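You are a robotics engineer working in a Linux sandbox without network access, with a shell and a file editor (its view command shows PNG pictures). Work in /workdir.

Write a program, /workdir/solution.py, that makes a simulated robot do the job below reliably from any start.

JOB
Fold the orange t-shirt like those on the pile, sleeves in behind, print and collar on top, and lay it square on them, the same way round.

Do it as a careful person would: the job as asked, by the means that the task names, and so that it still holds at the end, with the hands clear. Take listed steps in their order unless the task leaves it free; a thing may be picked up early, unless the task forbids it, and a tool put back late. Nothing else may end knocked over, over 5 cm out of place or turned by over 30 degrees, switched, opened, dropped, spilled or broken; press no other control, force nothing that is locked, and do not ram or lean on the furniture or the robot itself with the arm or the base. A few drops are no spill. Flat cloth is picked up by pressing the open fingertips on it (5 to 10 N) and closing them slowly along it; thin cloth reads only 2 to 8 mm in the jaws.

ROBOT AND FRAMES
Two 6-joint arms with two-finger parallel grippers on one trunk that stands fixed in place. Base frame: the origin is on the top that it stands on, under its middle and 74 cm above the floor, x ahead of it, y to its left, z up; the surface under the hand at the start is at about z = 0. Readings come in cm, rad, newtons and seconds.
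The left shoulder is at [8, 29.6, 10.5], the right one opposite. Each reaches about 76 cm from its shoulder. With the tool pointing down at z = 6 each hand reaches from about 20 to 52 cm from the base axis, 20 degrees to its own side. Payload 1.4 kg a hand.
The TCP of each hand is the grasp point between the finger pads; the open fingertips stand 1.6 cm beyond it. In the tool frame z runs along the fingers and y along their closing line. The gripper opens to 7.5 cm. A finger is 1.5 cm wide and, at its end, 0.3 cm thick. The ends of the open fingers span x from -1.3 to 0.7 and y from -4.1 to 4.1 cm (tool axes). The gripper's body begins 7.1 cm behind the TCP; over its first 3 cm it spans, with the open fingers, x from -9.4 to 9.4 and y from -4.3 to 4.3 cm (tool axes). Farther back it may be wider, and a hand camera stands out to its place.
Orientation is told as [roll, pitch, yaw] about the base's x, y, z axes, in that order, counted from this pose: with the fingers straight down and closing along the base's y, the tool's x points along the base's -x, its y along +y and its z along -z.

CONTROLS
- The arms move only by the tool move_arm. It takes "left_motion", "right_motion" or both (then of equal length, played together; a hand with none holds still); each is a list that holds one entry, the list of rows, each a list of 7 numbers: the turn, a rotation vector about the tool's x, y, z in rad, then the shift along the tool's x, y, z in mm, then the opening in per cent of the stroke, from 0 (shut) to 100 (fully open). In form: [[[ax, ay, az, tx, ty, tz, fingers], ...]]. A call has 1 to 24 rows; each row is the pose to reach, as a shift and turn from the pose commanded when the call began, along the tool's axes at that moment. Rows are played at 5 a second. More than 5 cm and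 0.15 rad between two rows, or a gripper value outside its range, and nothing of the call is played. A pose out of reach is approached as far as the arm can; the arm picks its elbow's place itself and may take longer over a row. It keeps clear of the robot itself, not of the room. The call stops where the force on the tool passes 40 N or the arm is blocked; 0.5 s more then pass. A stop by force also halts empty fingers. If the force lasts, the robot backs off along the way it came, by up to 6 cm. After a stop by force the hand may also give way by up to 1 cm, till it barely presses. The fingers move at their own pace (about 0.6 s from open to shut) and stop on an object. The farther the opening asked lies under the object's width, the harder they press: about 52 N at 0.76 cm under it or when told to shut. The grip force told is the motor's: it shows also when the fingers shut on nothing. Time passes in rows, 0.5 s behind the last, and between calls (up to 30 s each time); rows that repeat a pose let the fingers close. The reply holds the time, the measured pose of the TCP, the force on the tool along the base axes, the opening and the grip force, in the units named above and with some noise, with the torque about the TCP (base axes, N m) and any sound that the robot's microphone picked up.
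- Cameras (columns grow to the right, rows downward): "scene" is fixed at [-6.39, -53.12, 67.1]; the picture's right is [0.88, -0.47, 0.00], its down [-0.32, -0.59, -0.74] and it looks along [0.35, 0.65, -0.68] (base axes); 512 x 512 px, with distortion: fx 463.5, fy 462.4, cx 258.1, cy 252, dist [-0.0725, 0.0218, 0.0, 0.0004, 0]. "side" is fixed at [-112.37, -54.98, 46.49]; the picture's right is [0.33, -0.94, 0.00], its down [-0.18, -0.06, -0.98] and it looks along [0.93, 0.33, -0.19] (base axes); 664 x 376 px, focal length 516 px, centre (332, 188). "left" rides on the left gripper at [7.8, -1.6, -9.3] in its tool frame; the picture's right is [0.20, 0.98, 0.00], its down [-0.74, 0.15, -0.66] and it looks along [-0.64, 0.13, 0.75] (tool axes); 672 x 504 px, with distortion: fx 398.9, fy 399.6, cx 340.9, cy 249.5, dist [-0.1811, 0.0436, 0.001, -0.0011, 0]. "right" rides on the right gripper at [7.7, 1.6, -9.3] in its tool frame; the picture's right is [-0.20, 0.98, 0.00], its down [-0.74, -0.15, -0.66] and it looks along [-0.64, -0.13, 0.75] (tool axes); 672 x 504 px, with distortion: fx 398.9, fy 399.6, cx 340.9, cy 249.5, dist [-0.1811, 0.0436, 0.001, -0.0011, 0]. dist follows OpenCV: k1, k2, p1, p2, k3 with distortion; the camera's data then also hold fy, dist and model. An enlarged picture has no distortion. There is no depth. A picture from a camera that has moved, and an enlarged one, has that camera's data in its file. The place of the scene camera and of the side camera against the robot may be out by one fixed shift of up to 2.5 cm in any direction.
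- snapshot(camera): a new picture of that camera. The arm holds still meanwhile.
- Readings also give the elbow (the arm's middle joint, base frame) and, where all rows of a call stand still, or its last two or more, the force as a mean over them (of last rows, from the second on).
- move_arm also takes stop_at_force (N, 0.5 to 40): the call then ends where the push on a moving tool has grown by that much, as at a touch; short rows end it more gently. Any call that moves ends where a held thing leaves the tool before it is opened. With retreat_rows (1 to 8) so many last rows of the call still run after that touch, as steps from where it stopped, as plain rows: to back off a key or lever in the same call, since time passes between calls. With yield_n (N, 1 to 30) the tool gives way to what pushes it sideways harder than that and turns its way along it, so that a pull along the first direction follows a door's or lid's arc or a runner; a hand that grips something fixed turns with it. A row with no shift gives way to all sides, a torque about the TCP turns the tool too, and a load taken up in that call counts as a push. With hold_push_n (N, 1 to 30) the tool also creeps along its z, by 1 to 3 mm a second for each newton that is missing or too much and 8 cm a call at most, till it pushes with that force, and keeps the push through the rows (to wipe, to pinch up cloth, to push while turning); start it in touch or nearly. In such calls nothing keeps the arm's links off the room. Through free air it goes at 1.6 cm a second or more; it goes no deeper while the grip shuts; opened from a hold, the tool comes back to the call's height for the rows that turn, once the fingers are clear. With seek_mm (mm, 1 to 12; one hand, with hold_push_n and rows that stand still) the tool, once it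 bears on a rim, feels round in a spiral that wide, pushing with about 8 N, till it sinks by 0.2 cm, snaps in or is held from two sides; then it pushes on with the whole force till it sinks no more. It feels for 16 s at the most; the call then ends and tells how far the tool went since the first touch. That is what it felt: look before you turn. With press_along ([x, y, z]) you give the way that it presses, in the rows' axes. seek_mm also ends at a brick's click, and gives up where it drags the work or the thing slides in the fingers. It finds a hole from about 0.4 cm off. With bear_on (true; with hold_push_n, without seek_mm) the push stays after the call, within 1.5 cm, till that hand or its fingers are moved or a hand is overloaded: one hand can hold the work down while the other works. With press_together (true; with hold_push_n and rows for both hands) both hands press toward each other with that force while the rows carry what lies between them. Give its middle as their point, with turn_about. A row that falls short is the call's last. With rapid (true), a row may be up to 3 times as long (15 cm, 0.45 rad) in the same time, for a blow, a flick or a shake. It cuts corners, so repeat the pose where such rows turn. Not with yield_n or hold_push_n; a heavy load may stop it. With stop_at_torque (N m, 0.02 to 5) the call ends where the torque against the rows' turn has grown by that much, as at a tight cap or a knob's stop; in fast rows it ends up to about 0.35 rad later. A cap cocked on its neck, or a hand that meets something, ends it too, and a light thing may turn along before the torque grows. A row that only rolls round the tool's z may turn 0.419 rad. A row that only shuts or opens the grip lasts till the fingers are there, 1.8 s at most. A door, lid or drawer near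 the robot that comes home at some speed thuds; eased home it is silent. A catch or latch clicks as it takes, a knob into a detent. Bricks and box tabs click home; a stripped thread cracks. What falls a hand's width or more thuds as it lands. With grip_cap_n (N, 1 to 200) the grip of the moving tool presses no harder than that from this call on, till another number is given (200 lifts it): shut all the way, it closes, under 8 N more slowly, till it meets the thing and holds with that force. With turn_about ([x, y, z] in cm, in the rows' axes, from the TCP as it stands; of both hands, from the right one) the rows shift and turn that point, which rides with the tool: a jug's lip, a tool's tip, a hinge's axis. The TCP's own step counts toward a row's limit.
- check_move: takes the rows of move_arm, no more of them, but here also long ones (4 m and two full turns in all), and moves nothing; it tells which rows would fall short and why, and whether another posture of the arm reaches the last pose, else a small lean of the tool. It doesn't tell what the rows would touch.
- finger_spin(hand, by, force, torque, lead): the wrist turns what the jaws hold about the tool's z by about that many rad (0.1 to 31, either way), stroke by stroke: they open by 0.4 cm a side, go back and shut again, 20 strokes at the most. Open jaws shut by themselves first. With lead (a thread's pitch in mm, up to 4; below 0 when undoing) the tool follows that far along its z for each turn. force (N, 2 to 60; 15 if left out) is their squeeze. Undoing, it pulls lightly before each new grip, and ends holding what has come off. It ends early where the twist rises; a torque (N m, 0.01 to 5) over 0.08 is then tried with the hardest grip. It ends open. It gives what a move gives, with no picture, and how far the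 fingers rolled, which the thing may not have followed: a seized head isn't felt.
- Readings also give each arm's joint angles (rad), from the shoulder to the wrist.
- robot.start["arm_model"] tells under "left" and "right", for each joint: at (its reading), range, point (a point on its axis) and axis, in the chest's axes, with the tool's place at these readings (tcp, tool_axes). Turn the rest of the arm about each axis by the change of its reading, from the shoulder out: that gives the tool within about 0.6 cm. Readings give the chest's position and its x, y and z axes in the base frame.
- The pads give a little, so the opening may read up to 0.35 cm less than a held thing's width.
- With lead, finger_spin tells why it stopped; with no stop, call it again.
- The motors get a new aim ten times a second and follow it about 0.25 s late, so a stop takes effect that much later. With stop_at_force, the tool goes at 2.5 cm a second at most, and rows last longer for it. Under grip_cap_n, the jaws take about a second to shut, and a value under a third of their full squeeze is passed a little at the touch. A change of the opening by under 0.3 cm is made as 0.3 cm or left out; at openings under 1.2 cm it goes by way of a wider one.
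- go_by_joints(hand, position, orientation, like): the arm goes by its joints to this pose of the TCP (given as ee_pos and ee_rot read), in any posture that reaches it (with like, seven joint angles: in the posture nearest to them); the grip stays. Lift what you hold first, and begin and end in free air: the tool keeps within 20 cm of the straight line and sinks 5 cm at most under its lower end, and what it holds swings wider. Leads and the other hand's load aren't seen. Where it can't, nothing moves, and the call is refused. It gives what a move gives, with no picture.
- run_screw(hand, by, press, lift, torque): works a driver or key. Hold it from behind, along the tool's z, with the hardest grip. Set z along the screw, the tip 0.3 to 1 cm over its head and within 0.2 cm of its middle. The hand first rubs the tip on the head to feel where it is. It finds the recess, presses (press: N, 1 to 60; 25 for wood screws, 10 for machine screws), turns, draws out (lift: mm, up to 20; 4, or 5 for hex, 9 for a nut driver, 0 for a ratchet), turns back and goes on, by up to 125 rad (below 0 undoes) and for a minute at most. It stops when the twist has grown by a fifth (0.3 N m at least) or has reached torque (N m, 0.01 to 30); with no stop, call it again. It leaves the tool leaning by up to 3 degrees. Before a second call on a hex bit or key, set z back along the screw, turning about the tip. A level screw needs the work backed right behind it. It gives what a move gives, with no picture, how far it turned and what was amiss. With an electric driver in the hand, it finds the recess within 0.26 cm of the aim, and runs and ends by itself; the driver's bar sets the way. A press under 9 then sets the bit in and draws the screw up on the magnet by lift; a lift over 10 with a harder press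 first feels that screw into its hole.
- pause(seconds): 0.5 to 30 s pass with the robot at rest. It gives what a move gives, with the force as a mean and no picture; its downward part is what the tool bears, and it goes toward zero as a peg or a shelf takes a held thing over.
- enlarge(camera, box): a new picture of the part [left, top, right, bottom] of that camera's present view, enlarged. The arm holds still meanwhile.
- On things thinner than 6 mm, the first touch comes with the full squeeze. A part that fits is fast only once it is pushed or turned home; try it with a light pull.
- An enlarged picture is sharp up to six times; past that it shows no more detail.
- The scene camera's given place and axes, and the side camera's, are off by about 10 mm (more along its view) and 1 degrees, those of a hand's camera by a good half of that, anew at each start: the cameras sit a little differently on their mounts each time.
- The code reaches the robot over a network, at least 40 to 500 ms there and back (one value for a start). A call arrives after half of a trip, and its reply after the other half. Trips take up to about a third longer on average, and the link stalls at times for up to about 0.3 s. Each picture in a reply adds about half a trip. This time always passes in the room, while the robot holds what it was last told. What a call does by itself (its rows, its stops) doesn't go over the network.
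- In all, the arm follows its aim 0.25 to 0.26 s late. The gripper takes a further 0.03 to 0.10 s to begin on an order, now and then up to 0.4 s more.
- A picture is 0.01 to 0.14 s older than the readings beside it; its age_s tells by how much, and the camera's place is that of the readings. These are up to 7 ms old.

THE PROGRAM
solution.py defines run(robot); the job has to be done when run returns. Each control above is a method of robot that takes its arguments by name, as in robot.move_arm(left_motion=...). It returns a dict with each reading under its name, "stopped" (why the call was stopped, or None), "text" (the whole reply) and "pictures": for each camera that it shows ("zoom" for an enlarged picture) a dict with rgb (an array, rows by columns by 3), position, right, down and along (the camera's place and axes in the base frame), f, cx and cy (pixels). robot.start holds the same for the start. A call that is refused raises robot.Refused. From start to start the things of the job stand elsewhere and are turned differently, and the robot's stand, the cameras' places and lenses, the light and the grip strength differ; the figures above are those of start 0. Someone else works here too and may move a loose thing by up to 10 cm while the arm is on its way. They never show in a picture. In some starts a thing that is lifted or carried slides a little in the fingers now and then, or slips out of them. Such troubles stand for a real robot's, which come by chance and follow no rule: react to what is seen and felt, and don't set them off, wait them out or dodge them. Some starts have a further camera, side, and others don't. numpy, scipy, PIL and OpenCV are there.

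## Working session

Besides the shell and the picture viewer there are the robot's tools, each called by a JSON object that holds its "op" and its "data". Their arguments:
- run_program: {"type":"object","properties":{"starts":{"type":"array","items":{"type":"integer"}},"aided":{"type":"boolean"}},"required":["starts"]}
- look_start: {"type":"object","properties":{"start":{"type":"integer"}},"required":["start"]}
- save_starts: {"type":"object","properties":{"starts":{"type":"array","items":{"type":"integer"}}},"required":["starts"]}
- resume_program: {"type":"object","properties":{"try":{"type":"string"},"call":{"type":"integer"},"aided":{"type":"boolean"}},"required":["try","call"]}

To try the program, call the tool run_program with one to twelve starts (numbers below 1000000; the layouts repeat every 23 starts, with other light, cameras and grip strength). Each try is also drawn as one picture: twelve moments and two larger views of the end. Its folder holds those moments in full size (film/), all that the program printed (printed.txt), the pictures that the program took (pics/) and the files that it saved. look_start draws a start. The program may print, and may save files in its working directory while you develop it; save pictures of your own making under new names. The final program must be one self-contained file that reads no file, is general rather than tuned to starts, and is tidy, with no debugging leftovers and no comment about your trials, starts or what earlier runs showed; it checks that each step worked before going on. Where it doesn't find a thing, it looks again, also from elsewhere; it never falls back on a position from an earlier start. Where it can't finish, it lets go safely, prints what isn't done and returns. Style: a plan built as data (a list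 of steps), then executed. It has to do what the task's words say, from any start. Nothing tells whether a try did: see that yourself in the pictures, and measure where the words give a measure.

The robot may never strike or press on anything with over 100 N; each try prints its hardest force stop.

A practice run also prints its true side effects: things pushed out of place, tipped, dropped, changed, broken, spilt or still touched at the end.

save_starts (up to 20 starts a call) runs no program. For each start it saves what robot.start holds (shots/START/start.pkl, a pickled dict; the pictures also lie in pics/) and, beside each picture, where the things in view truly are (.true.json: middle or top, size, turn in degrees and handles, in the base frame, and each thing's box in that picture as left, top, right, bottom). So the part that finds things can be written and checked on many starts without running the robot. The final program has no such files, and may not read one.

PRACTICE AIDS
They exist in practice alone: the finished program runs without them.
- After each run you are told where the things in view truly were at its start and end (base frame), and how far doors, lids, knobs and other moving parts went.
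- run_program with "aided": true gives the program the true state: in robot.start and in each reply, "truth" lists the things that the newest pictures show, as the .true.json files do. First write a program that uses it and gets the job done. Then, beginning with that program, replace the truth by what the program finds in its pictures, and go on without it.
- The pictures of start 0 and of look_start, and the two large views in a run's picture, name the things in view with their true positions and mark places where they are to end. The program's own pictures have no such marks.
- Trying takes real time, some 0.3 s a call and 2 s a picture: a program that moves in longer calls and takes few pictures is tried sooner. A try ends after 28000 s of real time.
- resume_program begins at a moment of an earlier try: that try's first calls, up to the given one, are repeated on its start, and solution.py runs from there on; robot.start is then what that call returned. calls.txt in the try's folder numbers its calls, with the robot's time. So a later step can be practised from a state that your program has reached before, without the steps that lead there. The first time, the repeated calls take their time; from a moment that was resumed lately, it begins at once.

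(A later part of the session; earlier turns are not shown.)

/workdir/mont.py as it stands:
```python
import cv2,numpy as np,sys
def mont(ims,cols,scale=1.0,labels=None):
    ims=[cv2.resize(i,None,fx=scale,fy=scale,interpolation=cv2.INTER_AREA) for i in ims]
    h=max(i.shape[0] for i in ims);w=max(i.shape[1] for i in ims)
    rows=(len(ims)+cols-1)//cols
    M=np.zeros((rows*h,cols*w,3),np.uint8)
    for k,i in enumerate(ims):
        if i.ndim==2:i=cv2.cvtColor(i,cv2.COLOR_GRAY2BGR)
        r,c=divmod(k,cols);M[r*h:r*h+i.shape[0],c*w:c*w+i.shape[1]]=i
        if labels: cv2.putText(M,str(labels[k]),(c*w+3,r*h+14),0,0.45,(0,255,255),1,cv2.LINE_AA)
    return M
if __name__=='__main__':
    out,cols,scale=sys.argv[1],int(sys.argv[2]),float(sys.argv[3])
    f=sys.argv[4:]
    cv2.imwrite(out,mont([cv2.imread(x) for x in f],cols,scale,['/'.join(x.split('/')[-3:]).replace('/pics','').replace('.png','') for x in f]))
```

View /workdir/v/m.png

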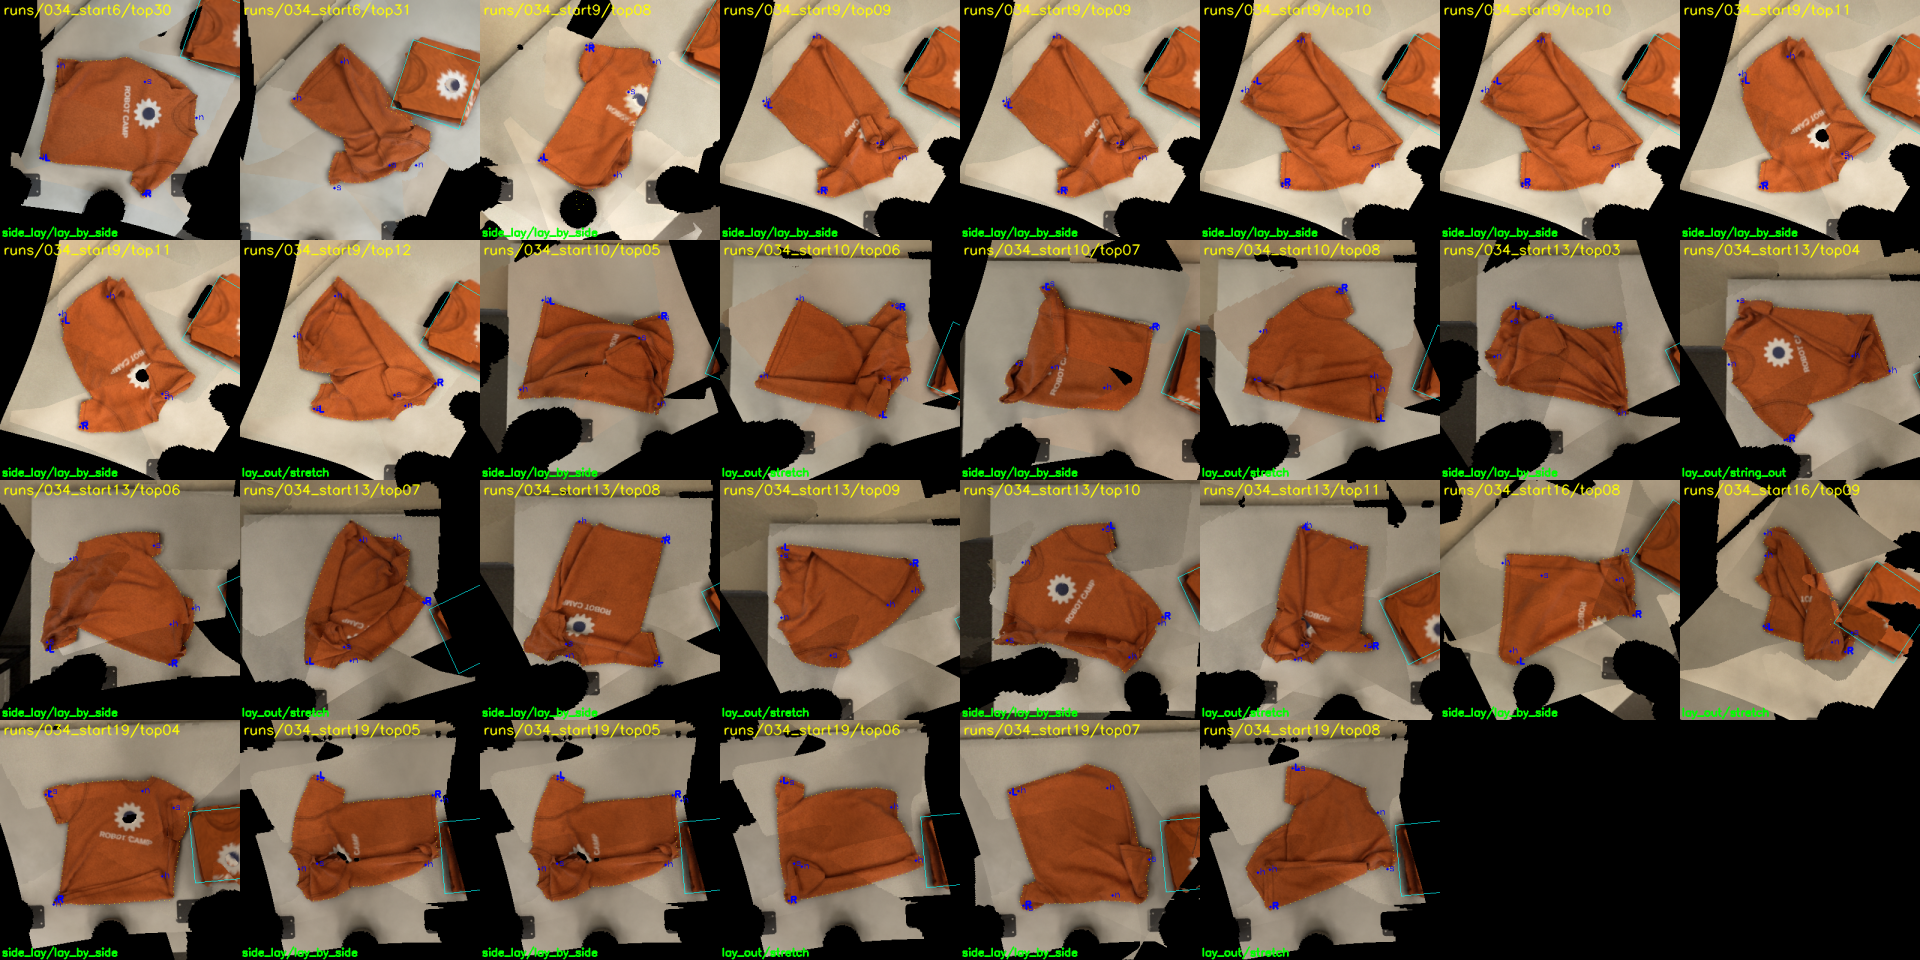

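```bash
cd /workdir && cat src/p1_body.py src/p2_motion.py
```

```text
"""Unfold a crumpled t-shirt, fold it like those on the pile and lay it on them."""
import collections
import contextlib
import itertools

import cv2
import numpy as np
from scipy import linalg, ndimage, optimize
from scipy.spatial.transform import Rotation

# ---------------------------------------------------------------- the robot's body
# Lengths are in cm, angles in rad. Joints: yaw, shoulder, elbow, wrist pitch, wrist yaw, roll.

HANDS = ("left", "right")
OTHER = {"left": "right", "right": "left"}
SIDE = {"left": 1.0, "right": -1.0}
ARM_BASE = {hand: np.array([6.0, 30.0 * SIDE[hand]]) for hand in HANDS}
SHOULDER_OUT, SHOULDER_UP = 2.0, 10.5
UPPER_ARM, FOREARM, WRIST_LINK, FOREARM_BEND = 26.4, 25.22, 7.39, 0.2398
WRIST_IN_TOOL = np.array([-4.4, 0.0, -16.63])
JOINT_LOW = {"left": np.array([-3.019, -1.536, 0.035, -1.536, -1.45, -2.059]),
             "right": np.array([-2.583, -1.536, 0.035, -1.536, -1.45, -2.059])}
JOINT_HIGH = {"left": np.array([2.583, 2.059, 3.054, 1.536, 1.45, 2.059]),
              "right": np.array([3.019, 2.059, 3.054, 1.536, 1.45, 2.059])}
JOINT_STIFFNESS = np.array([80.0, 80.0, 80.0, 10.0, 10.0, 10.0])
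JOINT_FRICTION = np.array([0.006, 0.008, 0.015, 0.014, 0.019, 0.022])
JOINT_DROOP = np.array([0.0, 0.006, -0.002, -0.003, 0.0, 0.0])
STROKE, FINGER_BEYOND = 7.5, 1.6
TOOL_DOWN = np.diag([-1.0, 1.0, -1.0])
UP = np.array([0.0, 0.0, 1.0])

# Balls that cover the hand: centre in the tool's axes, radius, share of the opening added to y.
HAND_BALLS = np.array([
    [-0.3, 0.3, 0.6, 1.0, 0.5], [-0.3, -0.3, 0.6, 1.0, -0.5],
    [-1.5, 1.0, -2.5, 1.8, 0.5], [-1.5, -1.0, -2.5, 1.8, -0.5],
    [-3.2, 1.3, -6.0, 2.6, 0.5], [-3.2, -1.3, -6.0, 2.6, -0.5],
    [-4.4, 0.0, -9.5, 4.8, 0.0], [-4.4, 0.0, -13.0, 3.5, 0.0], [-4.4, 0.0, -16.6, 3.8, 0.0],
    [-8.0, 1.4, -7.0, 2.1, 0.5], [-8.0, -1.4, -7.0, 2.1, -0.5],
    [8.8, 0.0, -10.6, 3.4, 0.0], [3.0, 0.0, -11.3, 2.0, 0.0]])
WRIST_BALL = 8
# Balls that cover the wrist link, the forearm and the upper arm: centre in the link's axes, radius.
LINK_BALLS = [np.array([[-6.3, 0.0, 7.1, 4.1]]),
              np.array([[0.0, 0.0, 25.2, 5.1], [-1.5, 0.0, 19.6, 4.0], [-3.0, 0.0, 13.0, 4.1],
                        [-4.0, 3.5, 3.9, 5.1], [-4.0, -3.5, 3.9, 5.1]]),
              np.array([[0.5, 0.0, 25.7, 5.8], [0.0, 0.0, 18.5, 4.7], [0.0, 0.0, 9.0, 4.4], [0.0, 0.0, 0.0, 5.6]])]
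RADII = np.concatenate([balls[:, 3] for balls in [HAND_BALLS] + LINK_BALLS] + [[6.0]])
TRUNK_BALLS = np.array([[0, 0, 2, 5.6], [0, 0, 7, 4.8]]
                       + [[-0.37 * (z - 8), 0, z, 2.8] for z in range(12, 60, 4)]
                       + [[-19, 0, 62, 4.0], [-15, 0, 70, 8.0]], float)


def unit(v):
    return v / np.linalg.norm(v, axis=-1, keepdims=True)


def heading(angle):
    return np.stack([np.cos(angle), np.sin(angle)], -1)


def bearing(v):
    return np.arctan2(v[..., 1], v[..., 0])


def wrap(angle):
    return (angle + np.pi) % (2 * np.pi) - np.pi


def cross(first, second):
    return first[..., 0] * second[..., 1] - first[..., 1] * second[..., 0]


def soft_excess(value, width):
    return width * np.logaddexp(0, value / width)


def at_height(xy, z):
    xy = np.asarray(xy, float)[..., :2]
    return np.concatenate([xy, np.broadcast_to(z, xy.shape[:-1])[..., None]], -1)


def spin(axis, angle):
    """Rotation matrices about the x, y or z axis (0, 1, 2) for any array of angles."""
    angle = np.asarray(angle, float)
    i, j = (axis + 1) % 3, (axis + 2) % 3
    matrix = np.zeros(angle.shape + (3, 3))
    matrix[..., axis, axis] = 1.0
    matrix[..., i, i] = matrix[..., j, j] = np.cos(angle)
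    matrix[..., j, i] = np.sin(angle)
    matrix[..., i, j] = -np.sin(angle)
    return matrix


def angle_between(first, second):
    return np.arccos(np.clip(((first * second).sum((-1, -2)) - 1) / 2, -1, 1))


def joints_for(hand, position, axes):
    """The joint angles for a tool pose, and how far they stay from their limits."""
    wrist = np.asarray(position, float) + axes @ WRIST_IN_TOOL
    out = wrist[..., :2] - ARM_BASE[hand]
    yaw = bearing(out)
    local = spin(2, -yaw) @ axes
    pitch = np.arctan2(local[..., 0, 2], local[..., 2, 2]) % (2 * np.pi)
    swing = np.arcsin(np.clip(local[..., 1, 2], -1, 1))
    across = local[..., 0, :] * np.cos(pitch)[..., None] - local[..., 2, :] * np.sin(pitch)[..., None]
    roll = np.arctan2(-across[..., 1], across[..., 0])
    ahead = np.linalg.norm(out, axis=-1) - SHOULDER_OUT - WRIST_LINK * np.sin(pitch)
    above = wrist[..., 2] - SHOULDER_UP - WRIST_LINK * np.cos(pitch)
    stretch = (ahead ** 2 + above ** 2 - UPPER_ARM ** 2 - FOREARM ** 2) / (2 * UPPER_ARM * FOREARM)
    bend = np.arccos(np.clip(stretch, -1, 1))
    shoulder = np.arctan2(ahead, above) - np.arctan2(FOREARM * np.sin(bend),
                                                     UPPER_ARM + FOREARM * np.cos(bend))
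    elbow = bend + FOREARM_BEND
    joints = np.stack([yaw, shoulder, elbow, pitch - shoulder - elbow, swing, roll], -1)
    slack = np.minimum(joints - JOINT_LOW[hand], JOINT_HIGH[hand] - joints).min(-1)
    return joints, np.minimum(slack, 0.96 - stretch)


def arm_points(hand, joints):
    """The shoulder, the elbow and both wrist joints."""
    outward = at_height(heading(joints[..., 0]), 0.0)

    def along(pitch):
        return outward * np.sin(pitch)[..., None] + UP * np.cos(pitch)[..., None]

    pitches = np.cumsum(joints[..., 1:4], -1)
    shoulder = at_height(ARM_BASE[hand], SHOULDER_UP) + SHOULDER_OUT * outward
    elbow = shoulder + UPPER_ARM * along(pitches[..., 0])
    knuckle = elbow + FOREARM * along(pitches[..., 1] - FOREARM_BEND)
    return shoulder, elbow, knuckle, knuckle + WRIST_LINK * along(pitches[..., 2])


def pose_of(hand, joints):
    """The tool's position and axes for joint angles."""
    axes = (spin(2, joints[..., 0]) @ spin(1, joints[..., 1:4].sum(-1))
            @ spin(0, -joints[..., 4]) @ spin(2, joints[..., 5]))
    return arm_points(hand, joints)[3] - axes @ WRIST_IN_TOOL, axes


def tip_of(hand, joints):
    """The place between the fingertips, and the tool's axes."""
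    position, axes = pose_of(hand, joints)
    return position + FINGER_BEYOND * axes[..., 2], axes


def balls_of(hand, joints, opening=STROKE):
    """The centres of the balls (see RADII) that cover the hand and the arm."""
    position, axes = pose_of(hand, joints)
    local = HAND_BALLS[:, :3] + np.outer(HAND_BALLS[:, 4] * opening, [0, 1, 0])
    balls = [position[..., None, :] + local @ np.swapaxes(axes, -1, -2)]
    roots, yaw = arm_points(hand, joints), spin(2, joints[..., 0])
    for link, local in zip((2, 1, 0), LINK_BALLS):
        axes = yaw @ spin(1, joints[..., 1:link + 2].sum(-1))
        balls.append(roots[link][..., None, :] + local[:, :3] @ np.swapaxes(axes, -1, -2))
    return np.concatenate(balls + [0 * position[..., None, :] + at_height(ARM_BASE[hand], 3.0)], -2)


def gaps(balls, radii, others, other_radii):
    """How far each ball is from the nearest of some others."""
    square = ((balls ** 2).sum(-1)[..., :, None] + (others ** 2).sum(-1)[..., None, :]
              - 2 * balls @ np.swapaxes(others, -1, -2))
    return (np.sqrt(np.abs(square)) - other_radii).min(-1) - radii


def gap(balls, radii, others, other_radii):
    return gaps(balls, radii, others, other_radii).min(-1)


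def push_offset(hand, joints, force):
    """How far the soft joints have to be commanded past their place to push with a force (N)."""
    steps = pose_of(hand, joints + 1e-4 * np.eye(6))[0] - pose_of(hand, joints)[0]
    return steps @ force / 1e-4 / 100 / JOINT_STIFFNESS


# ---------------------------------------------------------------- moving

class Failure(Exception):
    """A step did not work."""


class Room:
    """What the arms have to keep clear of: the table, the wall and the pile."""

    def __init__(self):
        self.walls = []
        self.edges = []
        self.pile = None

    def wall_distance(self, points):
        distance = np.full(np.shape(points)[:-1], 99.0)
        for normal, offset in self.walls:
            distance = np.minimum(distance, offset - points[..., :2] @ normal)
        return distance

    def clearance(self, points):
        """How far points on the table are from the wall, the edges and what stands on it."""
        distances = [self.wall_distance(points), np.linalg.norm(points, axis=-1) - 5.5]
        distances += [offset + 2.0 - points @ normal for normal, offset in self.edges]
        distances += [np.linalg.norm(points - base, axis=-1) - 5.0 for base in ARM_BASE.values()]
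        if self.pile:
            distances.append(self.pile.distance(points))
        return np.minimum.reduce(distances)

    def overlap(self, points):
        """The cost of cloth that lies on these points, for reaching near or into things."""
        excess = np.maximum(3.0 - self.clearance(points), 0) ** 2
        return 0.5 * excess.max(-1) + excess.mean(-1)

    def strain(self, hand, points, heights=0.0):
        """The cost of points that lie outside a hand's easy reach; at no height, for a pinch."""
        out = points - ARM_BASE[hand]
        reach = np.linalg.norm(out, axis=-1)
        near, far = (np.interp(heights, [0, 1, 28, 50, 62], limits) for limits in ([18, 14, 20, 24, 26], [50, 70, 72, 66, 56]))
        share = np.clip(-out @ ARM_BASE[hand] / (reach ** 2 + 1), 0, 1)
        excesses = [near - reach, reach - far, 8 - self.wall_distance(points),
                    11 - np.linalg.norm(ARM_BASE[hand] + share[..., None] * out, axis=-1),
                    16 - np.linalg.norm(points - ARM_BASE[OTHER[hand]], axis=-1), 4 - points[..., 0] - 0.5 * np.abs(points[..., 1]),
                    6 - self.pile.distance(points) - 3 * np.array(heights)]
        return sum(soft_excess(excess, 1.5) ** 2 for excess in excesses) / 3

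    def awkwardness(self, left, right, heights=0.0):
        """The strain on both hands, and how near the arms come to crossing, summed along two tracks."""
        apart = np.maximum(cross(unit(right - ARM_BASE["right"]), left - right),
                           cross(unit(left - ARM_BASE["left"]), left - right))
        return (self.strain("left", left, heights) + self.strain("right", right, heights)
                + soft_excess(11 - apart, 1.5) ** 2 / 3).sum(-1)

    def leeway(self, balls, floor=-9.0):
        """By how many cm the parts of an arm could still come nearer to things."""
        hand, fingers = slice(0, len(HAND_BALLS)), 4
        heights = balls[..., 2] - RADII
        if self.pile:
            heights = heights - self.pile.top * np.clip(1.5 - self.pile.distance(balls[..., :2]) / RADII, 0, 1)
        outward = unit(balls[..., -2, :2] - balls[..., -1, :2])
        return np.concatenate([
            (self.wall_distance(balls) - RADII)[..., :-2] - 2.5,
            gaps(balls[..., :-3, :], RADII[:-3], TRUNK_BALLS[:, :3], TRUNK_BALLS[:, 3]) - 1.5,
            gaps(balls[..., hand, :], RADII[hand], balls[..., -5:, :], RADII[-5:]) - 2.0,
            heights[..., fingers:-1] - 1.5, (heights[..., hand].min(-1) - floor)[..., None],
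            ((balls[..., WRIST_BALL, :2] - balls[..., -1, :2]) * outward).sum(-1, keepdims=True) - 7.0], -1)

    def crowding(self, balls, floor=-9.0, margin=0.0):
        """By how many cm an arm comes nearer to things than it should."""
        return np.maximum(margin - self.leeway(balls, floor).min(-1), 0)


def arms_crowding(balls, others, margin=0.0):
    return np.maximum(2.0 + margin - gap(balls, RADII, others, RADII), 0)


def passable(crowding, limit):
    """Whether a way is nowhere more crowded than a limit, or than its ends are."""
    return crowding.max() <= max(limit, crowding[0] + 0.3, crowding[-1] + 0.3)


TRAVEL_HEIGHT, TRAVEL_SPEED = 11.0, 28.0
TRAVEL_WEIGHTS = np.array([1.5, 1.2, 1.0, 0.8, 0.8, 0.7])
DRAWN_IN = np.array([-0.7, 1.9, 1.2, 0.0])
PARKINGS = np.array([[yaw, *bends, 0.0, 0.0] for yaw in np.arange(-2.2, 2.3, 0.2)
                     for bends in ((-0.3, 1.6, 1.3), (-0.7, 1.9, 1.3), (-0.6, 1.3, 1.2))])


class Arms:
    """Plans the arms' ways in joint angles and plays them as rows."""

    def __init__(self, robot, room):
        self.robot, self.room = robot, room
        self.reading = robot.start
        self.random = np.random.default_rng(0)
        self.command, self.joints, self.lead, self.bias = {}, {}, {}, {}
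        self.misread = dict.fromkeys(HANDS, np.zeros(6))
        self.opening = {hand: self.width(hand) if self.reading[hand + "_finger_force"] < 5 else 0.0
                        for hand in HANDS}
        for hand in HANDS:
            self.take_over(hand)

    def width(self, hand):
        return self.reading[hand + "_width"]

    def read_pose(self, hand):
        turn = Rotation.from_euler("xyz", self.reading[hand + "_ee_rot"]).as_matrix()
        return np.array(self.reading[hand + "_ee_pos"]), turn @ TOOL_DOWN

    def measured_joints(self, hand):
        return joints_for(hand, *self.read_pose(hand))[0] + self.misread[hand]

    def measured(self, hand):
        return tip_of(hand, self.measured_joints(hand))

    def pose(self, hand):
        return tip_of(hand, self.joints[hand])

    def balls(self, hand):
        return balls_of(hand, self.joints[hand], self.opening[hand])

    def take_over(self, hand):
        """Go on from the measured pose, as the robot does at the start and after a stop."""
        self.command[hand] = self.read_pose(hand)
        self.joints[hand] = self.measured_joints(hand)
        self.lead[hand], self.bias[hand] = np.zeros(6), np.zeros(6)

    def play(self, ways, speed=20.0, openings=None, rest=0, rows=1, **options):
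        """Go through lists of joint angles together, at one speed (cm/s) or at one for each leg."""
        openings = openings or {}
        legs = max([len(way) for way in ways.values()] + [1])
        ways = {hand: np.array([self.joints[hand]] + list(ways.get(hand, [self.joints[hand]] * legs)))
                for hand in HANDS if hand in ways or hand in openings}
        fine = np.linspace(0, legs, 12 * legs + 1)

        def between(way, places):
            return np.stack([np.interp(places, np.arange(legs + 1), angles) for angles in way.T], -1)

        effort, speed = np.full(len(fine) - 1, 1e-6), np.repeat(np.broadcast_to(speed, legs), 12)
        for hand, way in ways.items():
            positions, axes = pose_of(hand, between(way, fine))
            effort = np.maximum.reduce([effort,
                                        np.linalg.norm(np.diff(positions, axis=0), axis=1) * 5 / speed,
                                        angle_between(axes[1:], axes[:-1]) / np.clip(speed / 110, 0.1, 0.3)])
        clock = np.concatenate([[0], np.cumsum(effort)])
        count = max(int(np.ceil(clock[-1])), rows)
        places = np.interp(np.linspace(0, clock[-1], count + 1)[1:], clock, fine)
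        places = np.concatenate([places, [legs] * rest])
        shares = np.minimum(np.arange(1, count + rest + 1) / count, 1)
        self.send({hand: between(way, places) for hand, way in ways.items()},
                  {hand: self.opening[hand] + shares * (openings.get(hand, self.opening[hand])
                                                        - self.opening[hand]) for hand in ways}, **options)

    def send(self, joint_rows, opening_rows, **options):
        """Play rows of joint angles, each aimed ahead by what the joints' friction holds back."""
        for first in range(0, len(next(iter(joint_rows.values()))), 24):
            motions, rapid = {}, False
            for hand in joint_rows:
                origin, frame = self.command[hand]
                rows = []
                for joints, opening in zip(joint_rows[hand][first:first + 24],
                                           opening_rows[hand][first:first + 24]):
                    self.lead[hand] = np.clip(self.lead[hand] + 1.5 * (joints - self.joints[hand]),
                                              -JOINT_FRICTION, JOINT_FRICTION)
                    aim = np.clip(joints + self.lead[hand] + self.bias[hand] + JOINT_DROOP - self.misread[hand],
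                                  JOINT_LOW[hand] + 0.02, JOINT_HIGH[hand] - 0.02)
                    position, axes = pose_of(hand, aim)
                    rapid |= bool(np.linalg.norm(position - self.command[hand][0]) > 4.8
                                  or angle_between(axes, self.command[hand][1]) > 0.145)
                    self.joints[hand], self.opening[hand] = joints, float(opening)
                    self.command[hand] = position, axes
                    rows.append([*Rotation.from_matrix(frame.T @ axes).as_rotvec().tolist(),
                                 *(10 * frame.T @ (position - origin)).tolist(),
                                 float(np.clip(100 * opening / STROKE, 0, 100))])
                motions[hand + "_motion"] = [rows]
            self.reading = self.robot.move_arm(**motions, **options, **({"rapid": True} if rapid else {}))
            if self.reading["stopped"] or "out of reach" in self.reading["text"]:
                reason = self.reading["stopped"] or "a pose was out of reach"
                for hand in joint_rows:
                    self.settle(hand)
                raise Failure(reason)

    def settle(self, hand):
        """After a call that ended early, command the pose that the hand is in."""
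        self.take_over(hand)
        try:
            self.reading = self.robot.go_by_joints(hand=hand, position=list(self.reading[hand + "_ee_pos"]),
                                                   orientation=list(self.reading[hand + "_ee_rot"]))
        except self.robot.Refused:
            pass

    def trim(self, hands, tolerance=0.3):
        """Take out what the soft joints have stayed short of their aim."""
        hands = [hand for hand in hands
                 if np.linalg.norm(self.measured(hand)[0] - self.pose(hand)[0]) > tolerance]
        for hand in hands:
            error = np.clip(self.joints[hand] - self.measured_joints(hand), -0.08, 0.08)
            self.bias[hand] = self.bias[hand] + error
            self.lead[hand] = np.where(error * np.sign(self.lead[hand]) < -0.006,
                                       -0.4 * self.lead[hand], self.lead[hand])
        if hands:
            self.play({hand: [self.joints[hand]] for hand in hands})

    def curves(self, hand, start, goal, spread):
        """Smooth ways to joint angles that keep clear of the room, as (cost, way, balls), the best first."""
        share = np.linspace(0, 1, 33)[:, None]
        guides = np.tile(start + np.array([[1 / 3], [2 / 3]]) * (goal - start), (150, 1, 1))
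        guides[1::3, :, 1:5] += self.random.uniform(0.3, 1.5, (50, 1, 1)) * (DRAWN_IN - guides[1::3, :, 1:5])
        noise = self.random.normal(size=(150, 1, 6)) + 0.6 * self.random.normal(size=(150, 2, 6))
        guides += noise * np.linspace(0, spread, 150)[:, None, None]
        ways = ((1 - share) ** 3 * start + share ** 3 * goal
                + 3 * share * (1 - share) * ((1 - share) * guides[:, :1] + share * guides[:, 1:]))
        ways = np.clip(ways, np.minimum.reduce([JOINT_LOW[hand] + [0.1, 0.1, 0.5, 0.1, 0.1, 0.1], start, goal]),
                       np.maximum.reduce([JOINT_HIGH[hand] - 0.1, start, goal]))
        balls = balls_of(hand, ways)
        tips = balls[..., :2, :].mean(-2)
        low = np.minimum.reduce([end[2] - 2.0 + 0.7 * np.linalg.norm((tips - end)[..., :2], axis=-1)
                                 for end in tips[0, [0, -1]]])
        crowding = self.room.crowding(balls, np.minimum(TRAVEL_HEIGHT, low) - 2.0, 2.0)
        cost = np.linalg.norm(np.diff(ways, axis=1) * TRAVEL_WEIGHTS, axis=-1).sum(-1) + 0.3 * crowding.sum(-1)
        return [(cost[i], ways[i], balls[i]) for i in np.argsort(cost) if passable(crowding[i], 2.3)]

    def ways_between(self, starts, goals):
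        """Ways to joint angles for one or both arms at once that clear the room and each other, if there are any."""
        for spread in (0.7, 1.2, 1.8):
            choices = [self.curves(hand, starts[hand], goals[hand], spread)[:150 if len(goals) == 1 else 12]
                       if hand in goals else [(0.0, None, balls_of(hand, starts[hand]))] for hand in HANDS]
            pairs = [(left, right, arms_crowding(left[2], right[2], 2.0)) for left, right in itertools.product(*choices)]
            pairs = [pair for pair in pairs if passable(pair[2], 2.0)]
            if pairs:
                pair = min(pairs, key=lambda pair: pair[0][0] + pair[1][0] + 0.3 * pair[2].sum())
                return {hand: way[1][1:] for hand, way in zip(HANDS, pair) if hand in goals}
        return None

    def parking(self, hand, balls, radii):
        """A drawn-back posture that keeps away from balls that stand for the other arm's work."""
        balls, radii = balls.reshape(-1, 3), np.broadcast_to(radii, balls.shape[:-1]).ravel()
        postures = np.concatenate([PARKINGS, [self.joints[hand]]])
        parked = balls_of(hand, postures)
        cost = (3.0 * self.room.crowding(parked, 10.0, 2.0) + 9.0 * (SIDE[hand] * postures[:, 0] < -1.3)
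                + np.maximum(11.0 - gap(parked, RADII, balls, radii), 0)
                + np.linalg.norm((postures - self.joints[hand]) * TRAVEL_WEIGHTS, axis=1))
        return postures[cost.argmin()]

    def detours(self, goals):
        """Series of stages that lead to the goals: at once, one arm after the other, or by way of parking."""
        yield [goals]
        parked = {hand: {hand: self.parking(hand, balls_of(other, np.linspace(self.joints[other], goals[other], 5)), RADII)}
                  for hand, other in OTHER.items()}
        for count in range(3):
            for first, second in OTHER.items():
                for waiting in itertools.permutations((second, first)[:count]):
                    yield [parked[hand] for hand in waiting] + [{first: goals[first]}, {second: goals[second]}]

    def travel(self, goals, openings):
        """Move both arms to joint angles through free air."""
        for stages in self.detours(goals):
            starts, legs = dict(self.joints), []
            for stage in stages:
                legs.append(all(legs) and self.ways_between(starts, stage))
                starts.update(stage)
            if all(legs):
                for leg in legs:
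                    self.play(leg, TRAVEL_SPEED, {hand: openings[hand] for hand in leg if hand in openings})
                return
        raise Failure("there is no clear way for the arms")
```

```bash
cd /workdir; ls runs | cut -d_ -f1 | uniq -c | tr '\n' ' '; ls runs/034_start9 runs/034_start9/film | head -70 | tr '\n' ' '
```

```text
      1 003       1 004       1 005       4 006      12 007      12 008      12 009       1 010       1 011       1 012       1 013       1 014       1 015       1 016       1 017       6 019       1 020       1 021       1 022       1 023       1 024       1 025       1 026       1 027       1 028       1 029       1 030       1 031       1 032       1 033      12 034 runs/034_start9: brief.txt calls.txt dev.txt film film.png log.pkl pics printed.txt solution.py state00.pkl state01.pkl state02.pkl state03.pkl state04.pkl state05.pkl state06.pkl state07.pkl state08.pkl state09.pkl state10.pkl state11.pkl state12.pkl state13.pkl state14.pkl state15.pkl state16.pkl top00.png top01.png top02.png top03.png top04.png top05.png top06.png top07.png top08.png top09.png top10.png top11.png top12.png top13.png top14.png top15.png top16.png  runs/034_start9/film: 00_0s.png 01_20s.png 02_53s.png 03_78s.png 04_105s.png 05_135s.png 06_182s.png 07_226s.png 08_286s.png 09_357s.png 10_473s.png 11_563s.png 
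```

```bash
cd /workdir && rm -f v/m.png && python3 mont.py v/m.png 4 1.2 runs/034_start9/top{09,10,11,12}.png runs/034_start19/top{05,06}.png runs/034_start4/top{17,18}.png
```

```text
(no output)
```

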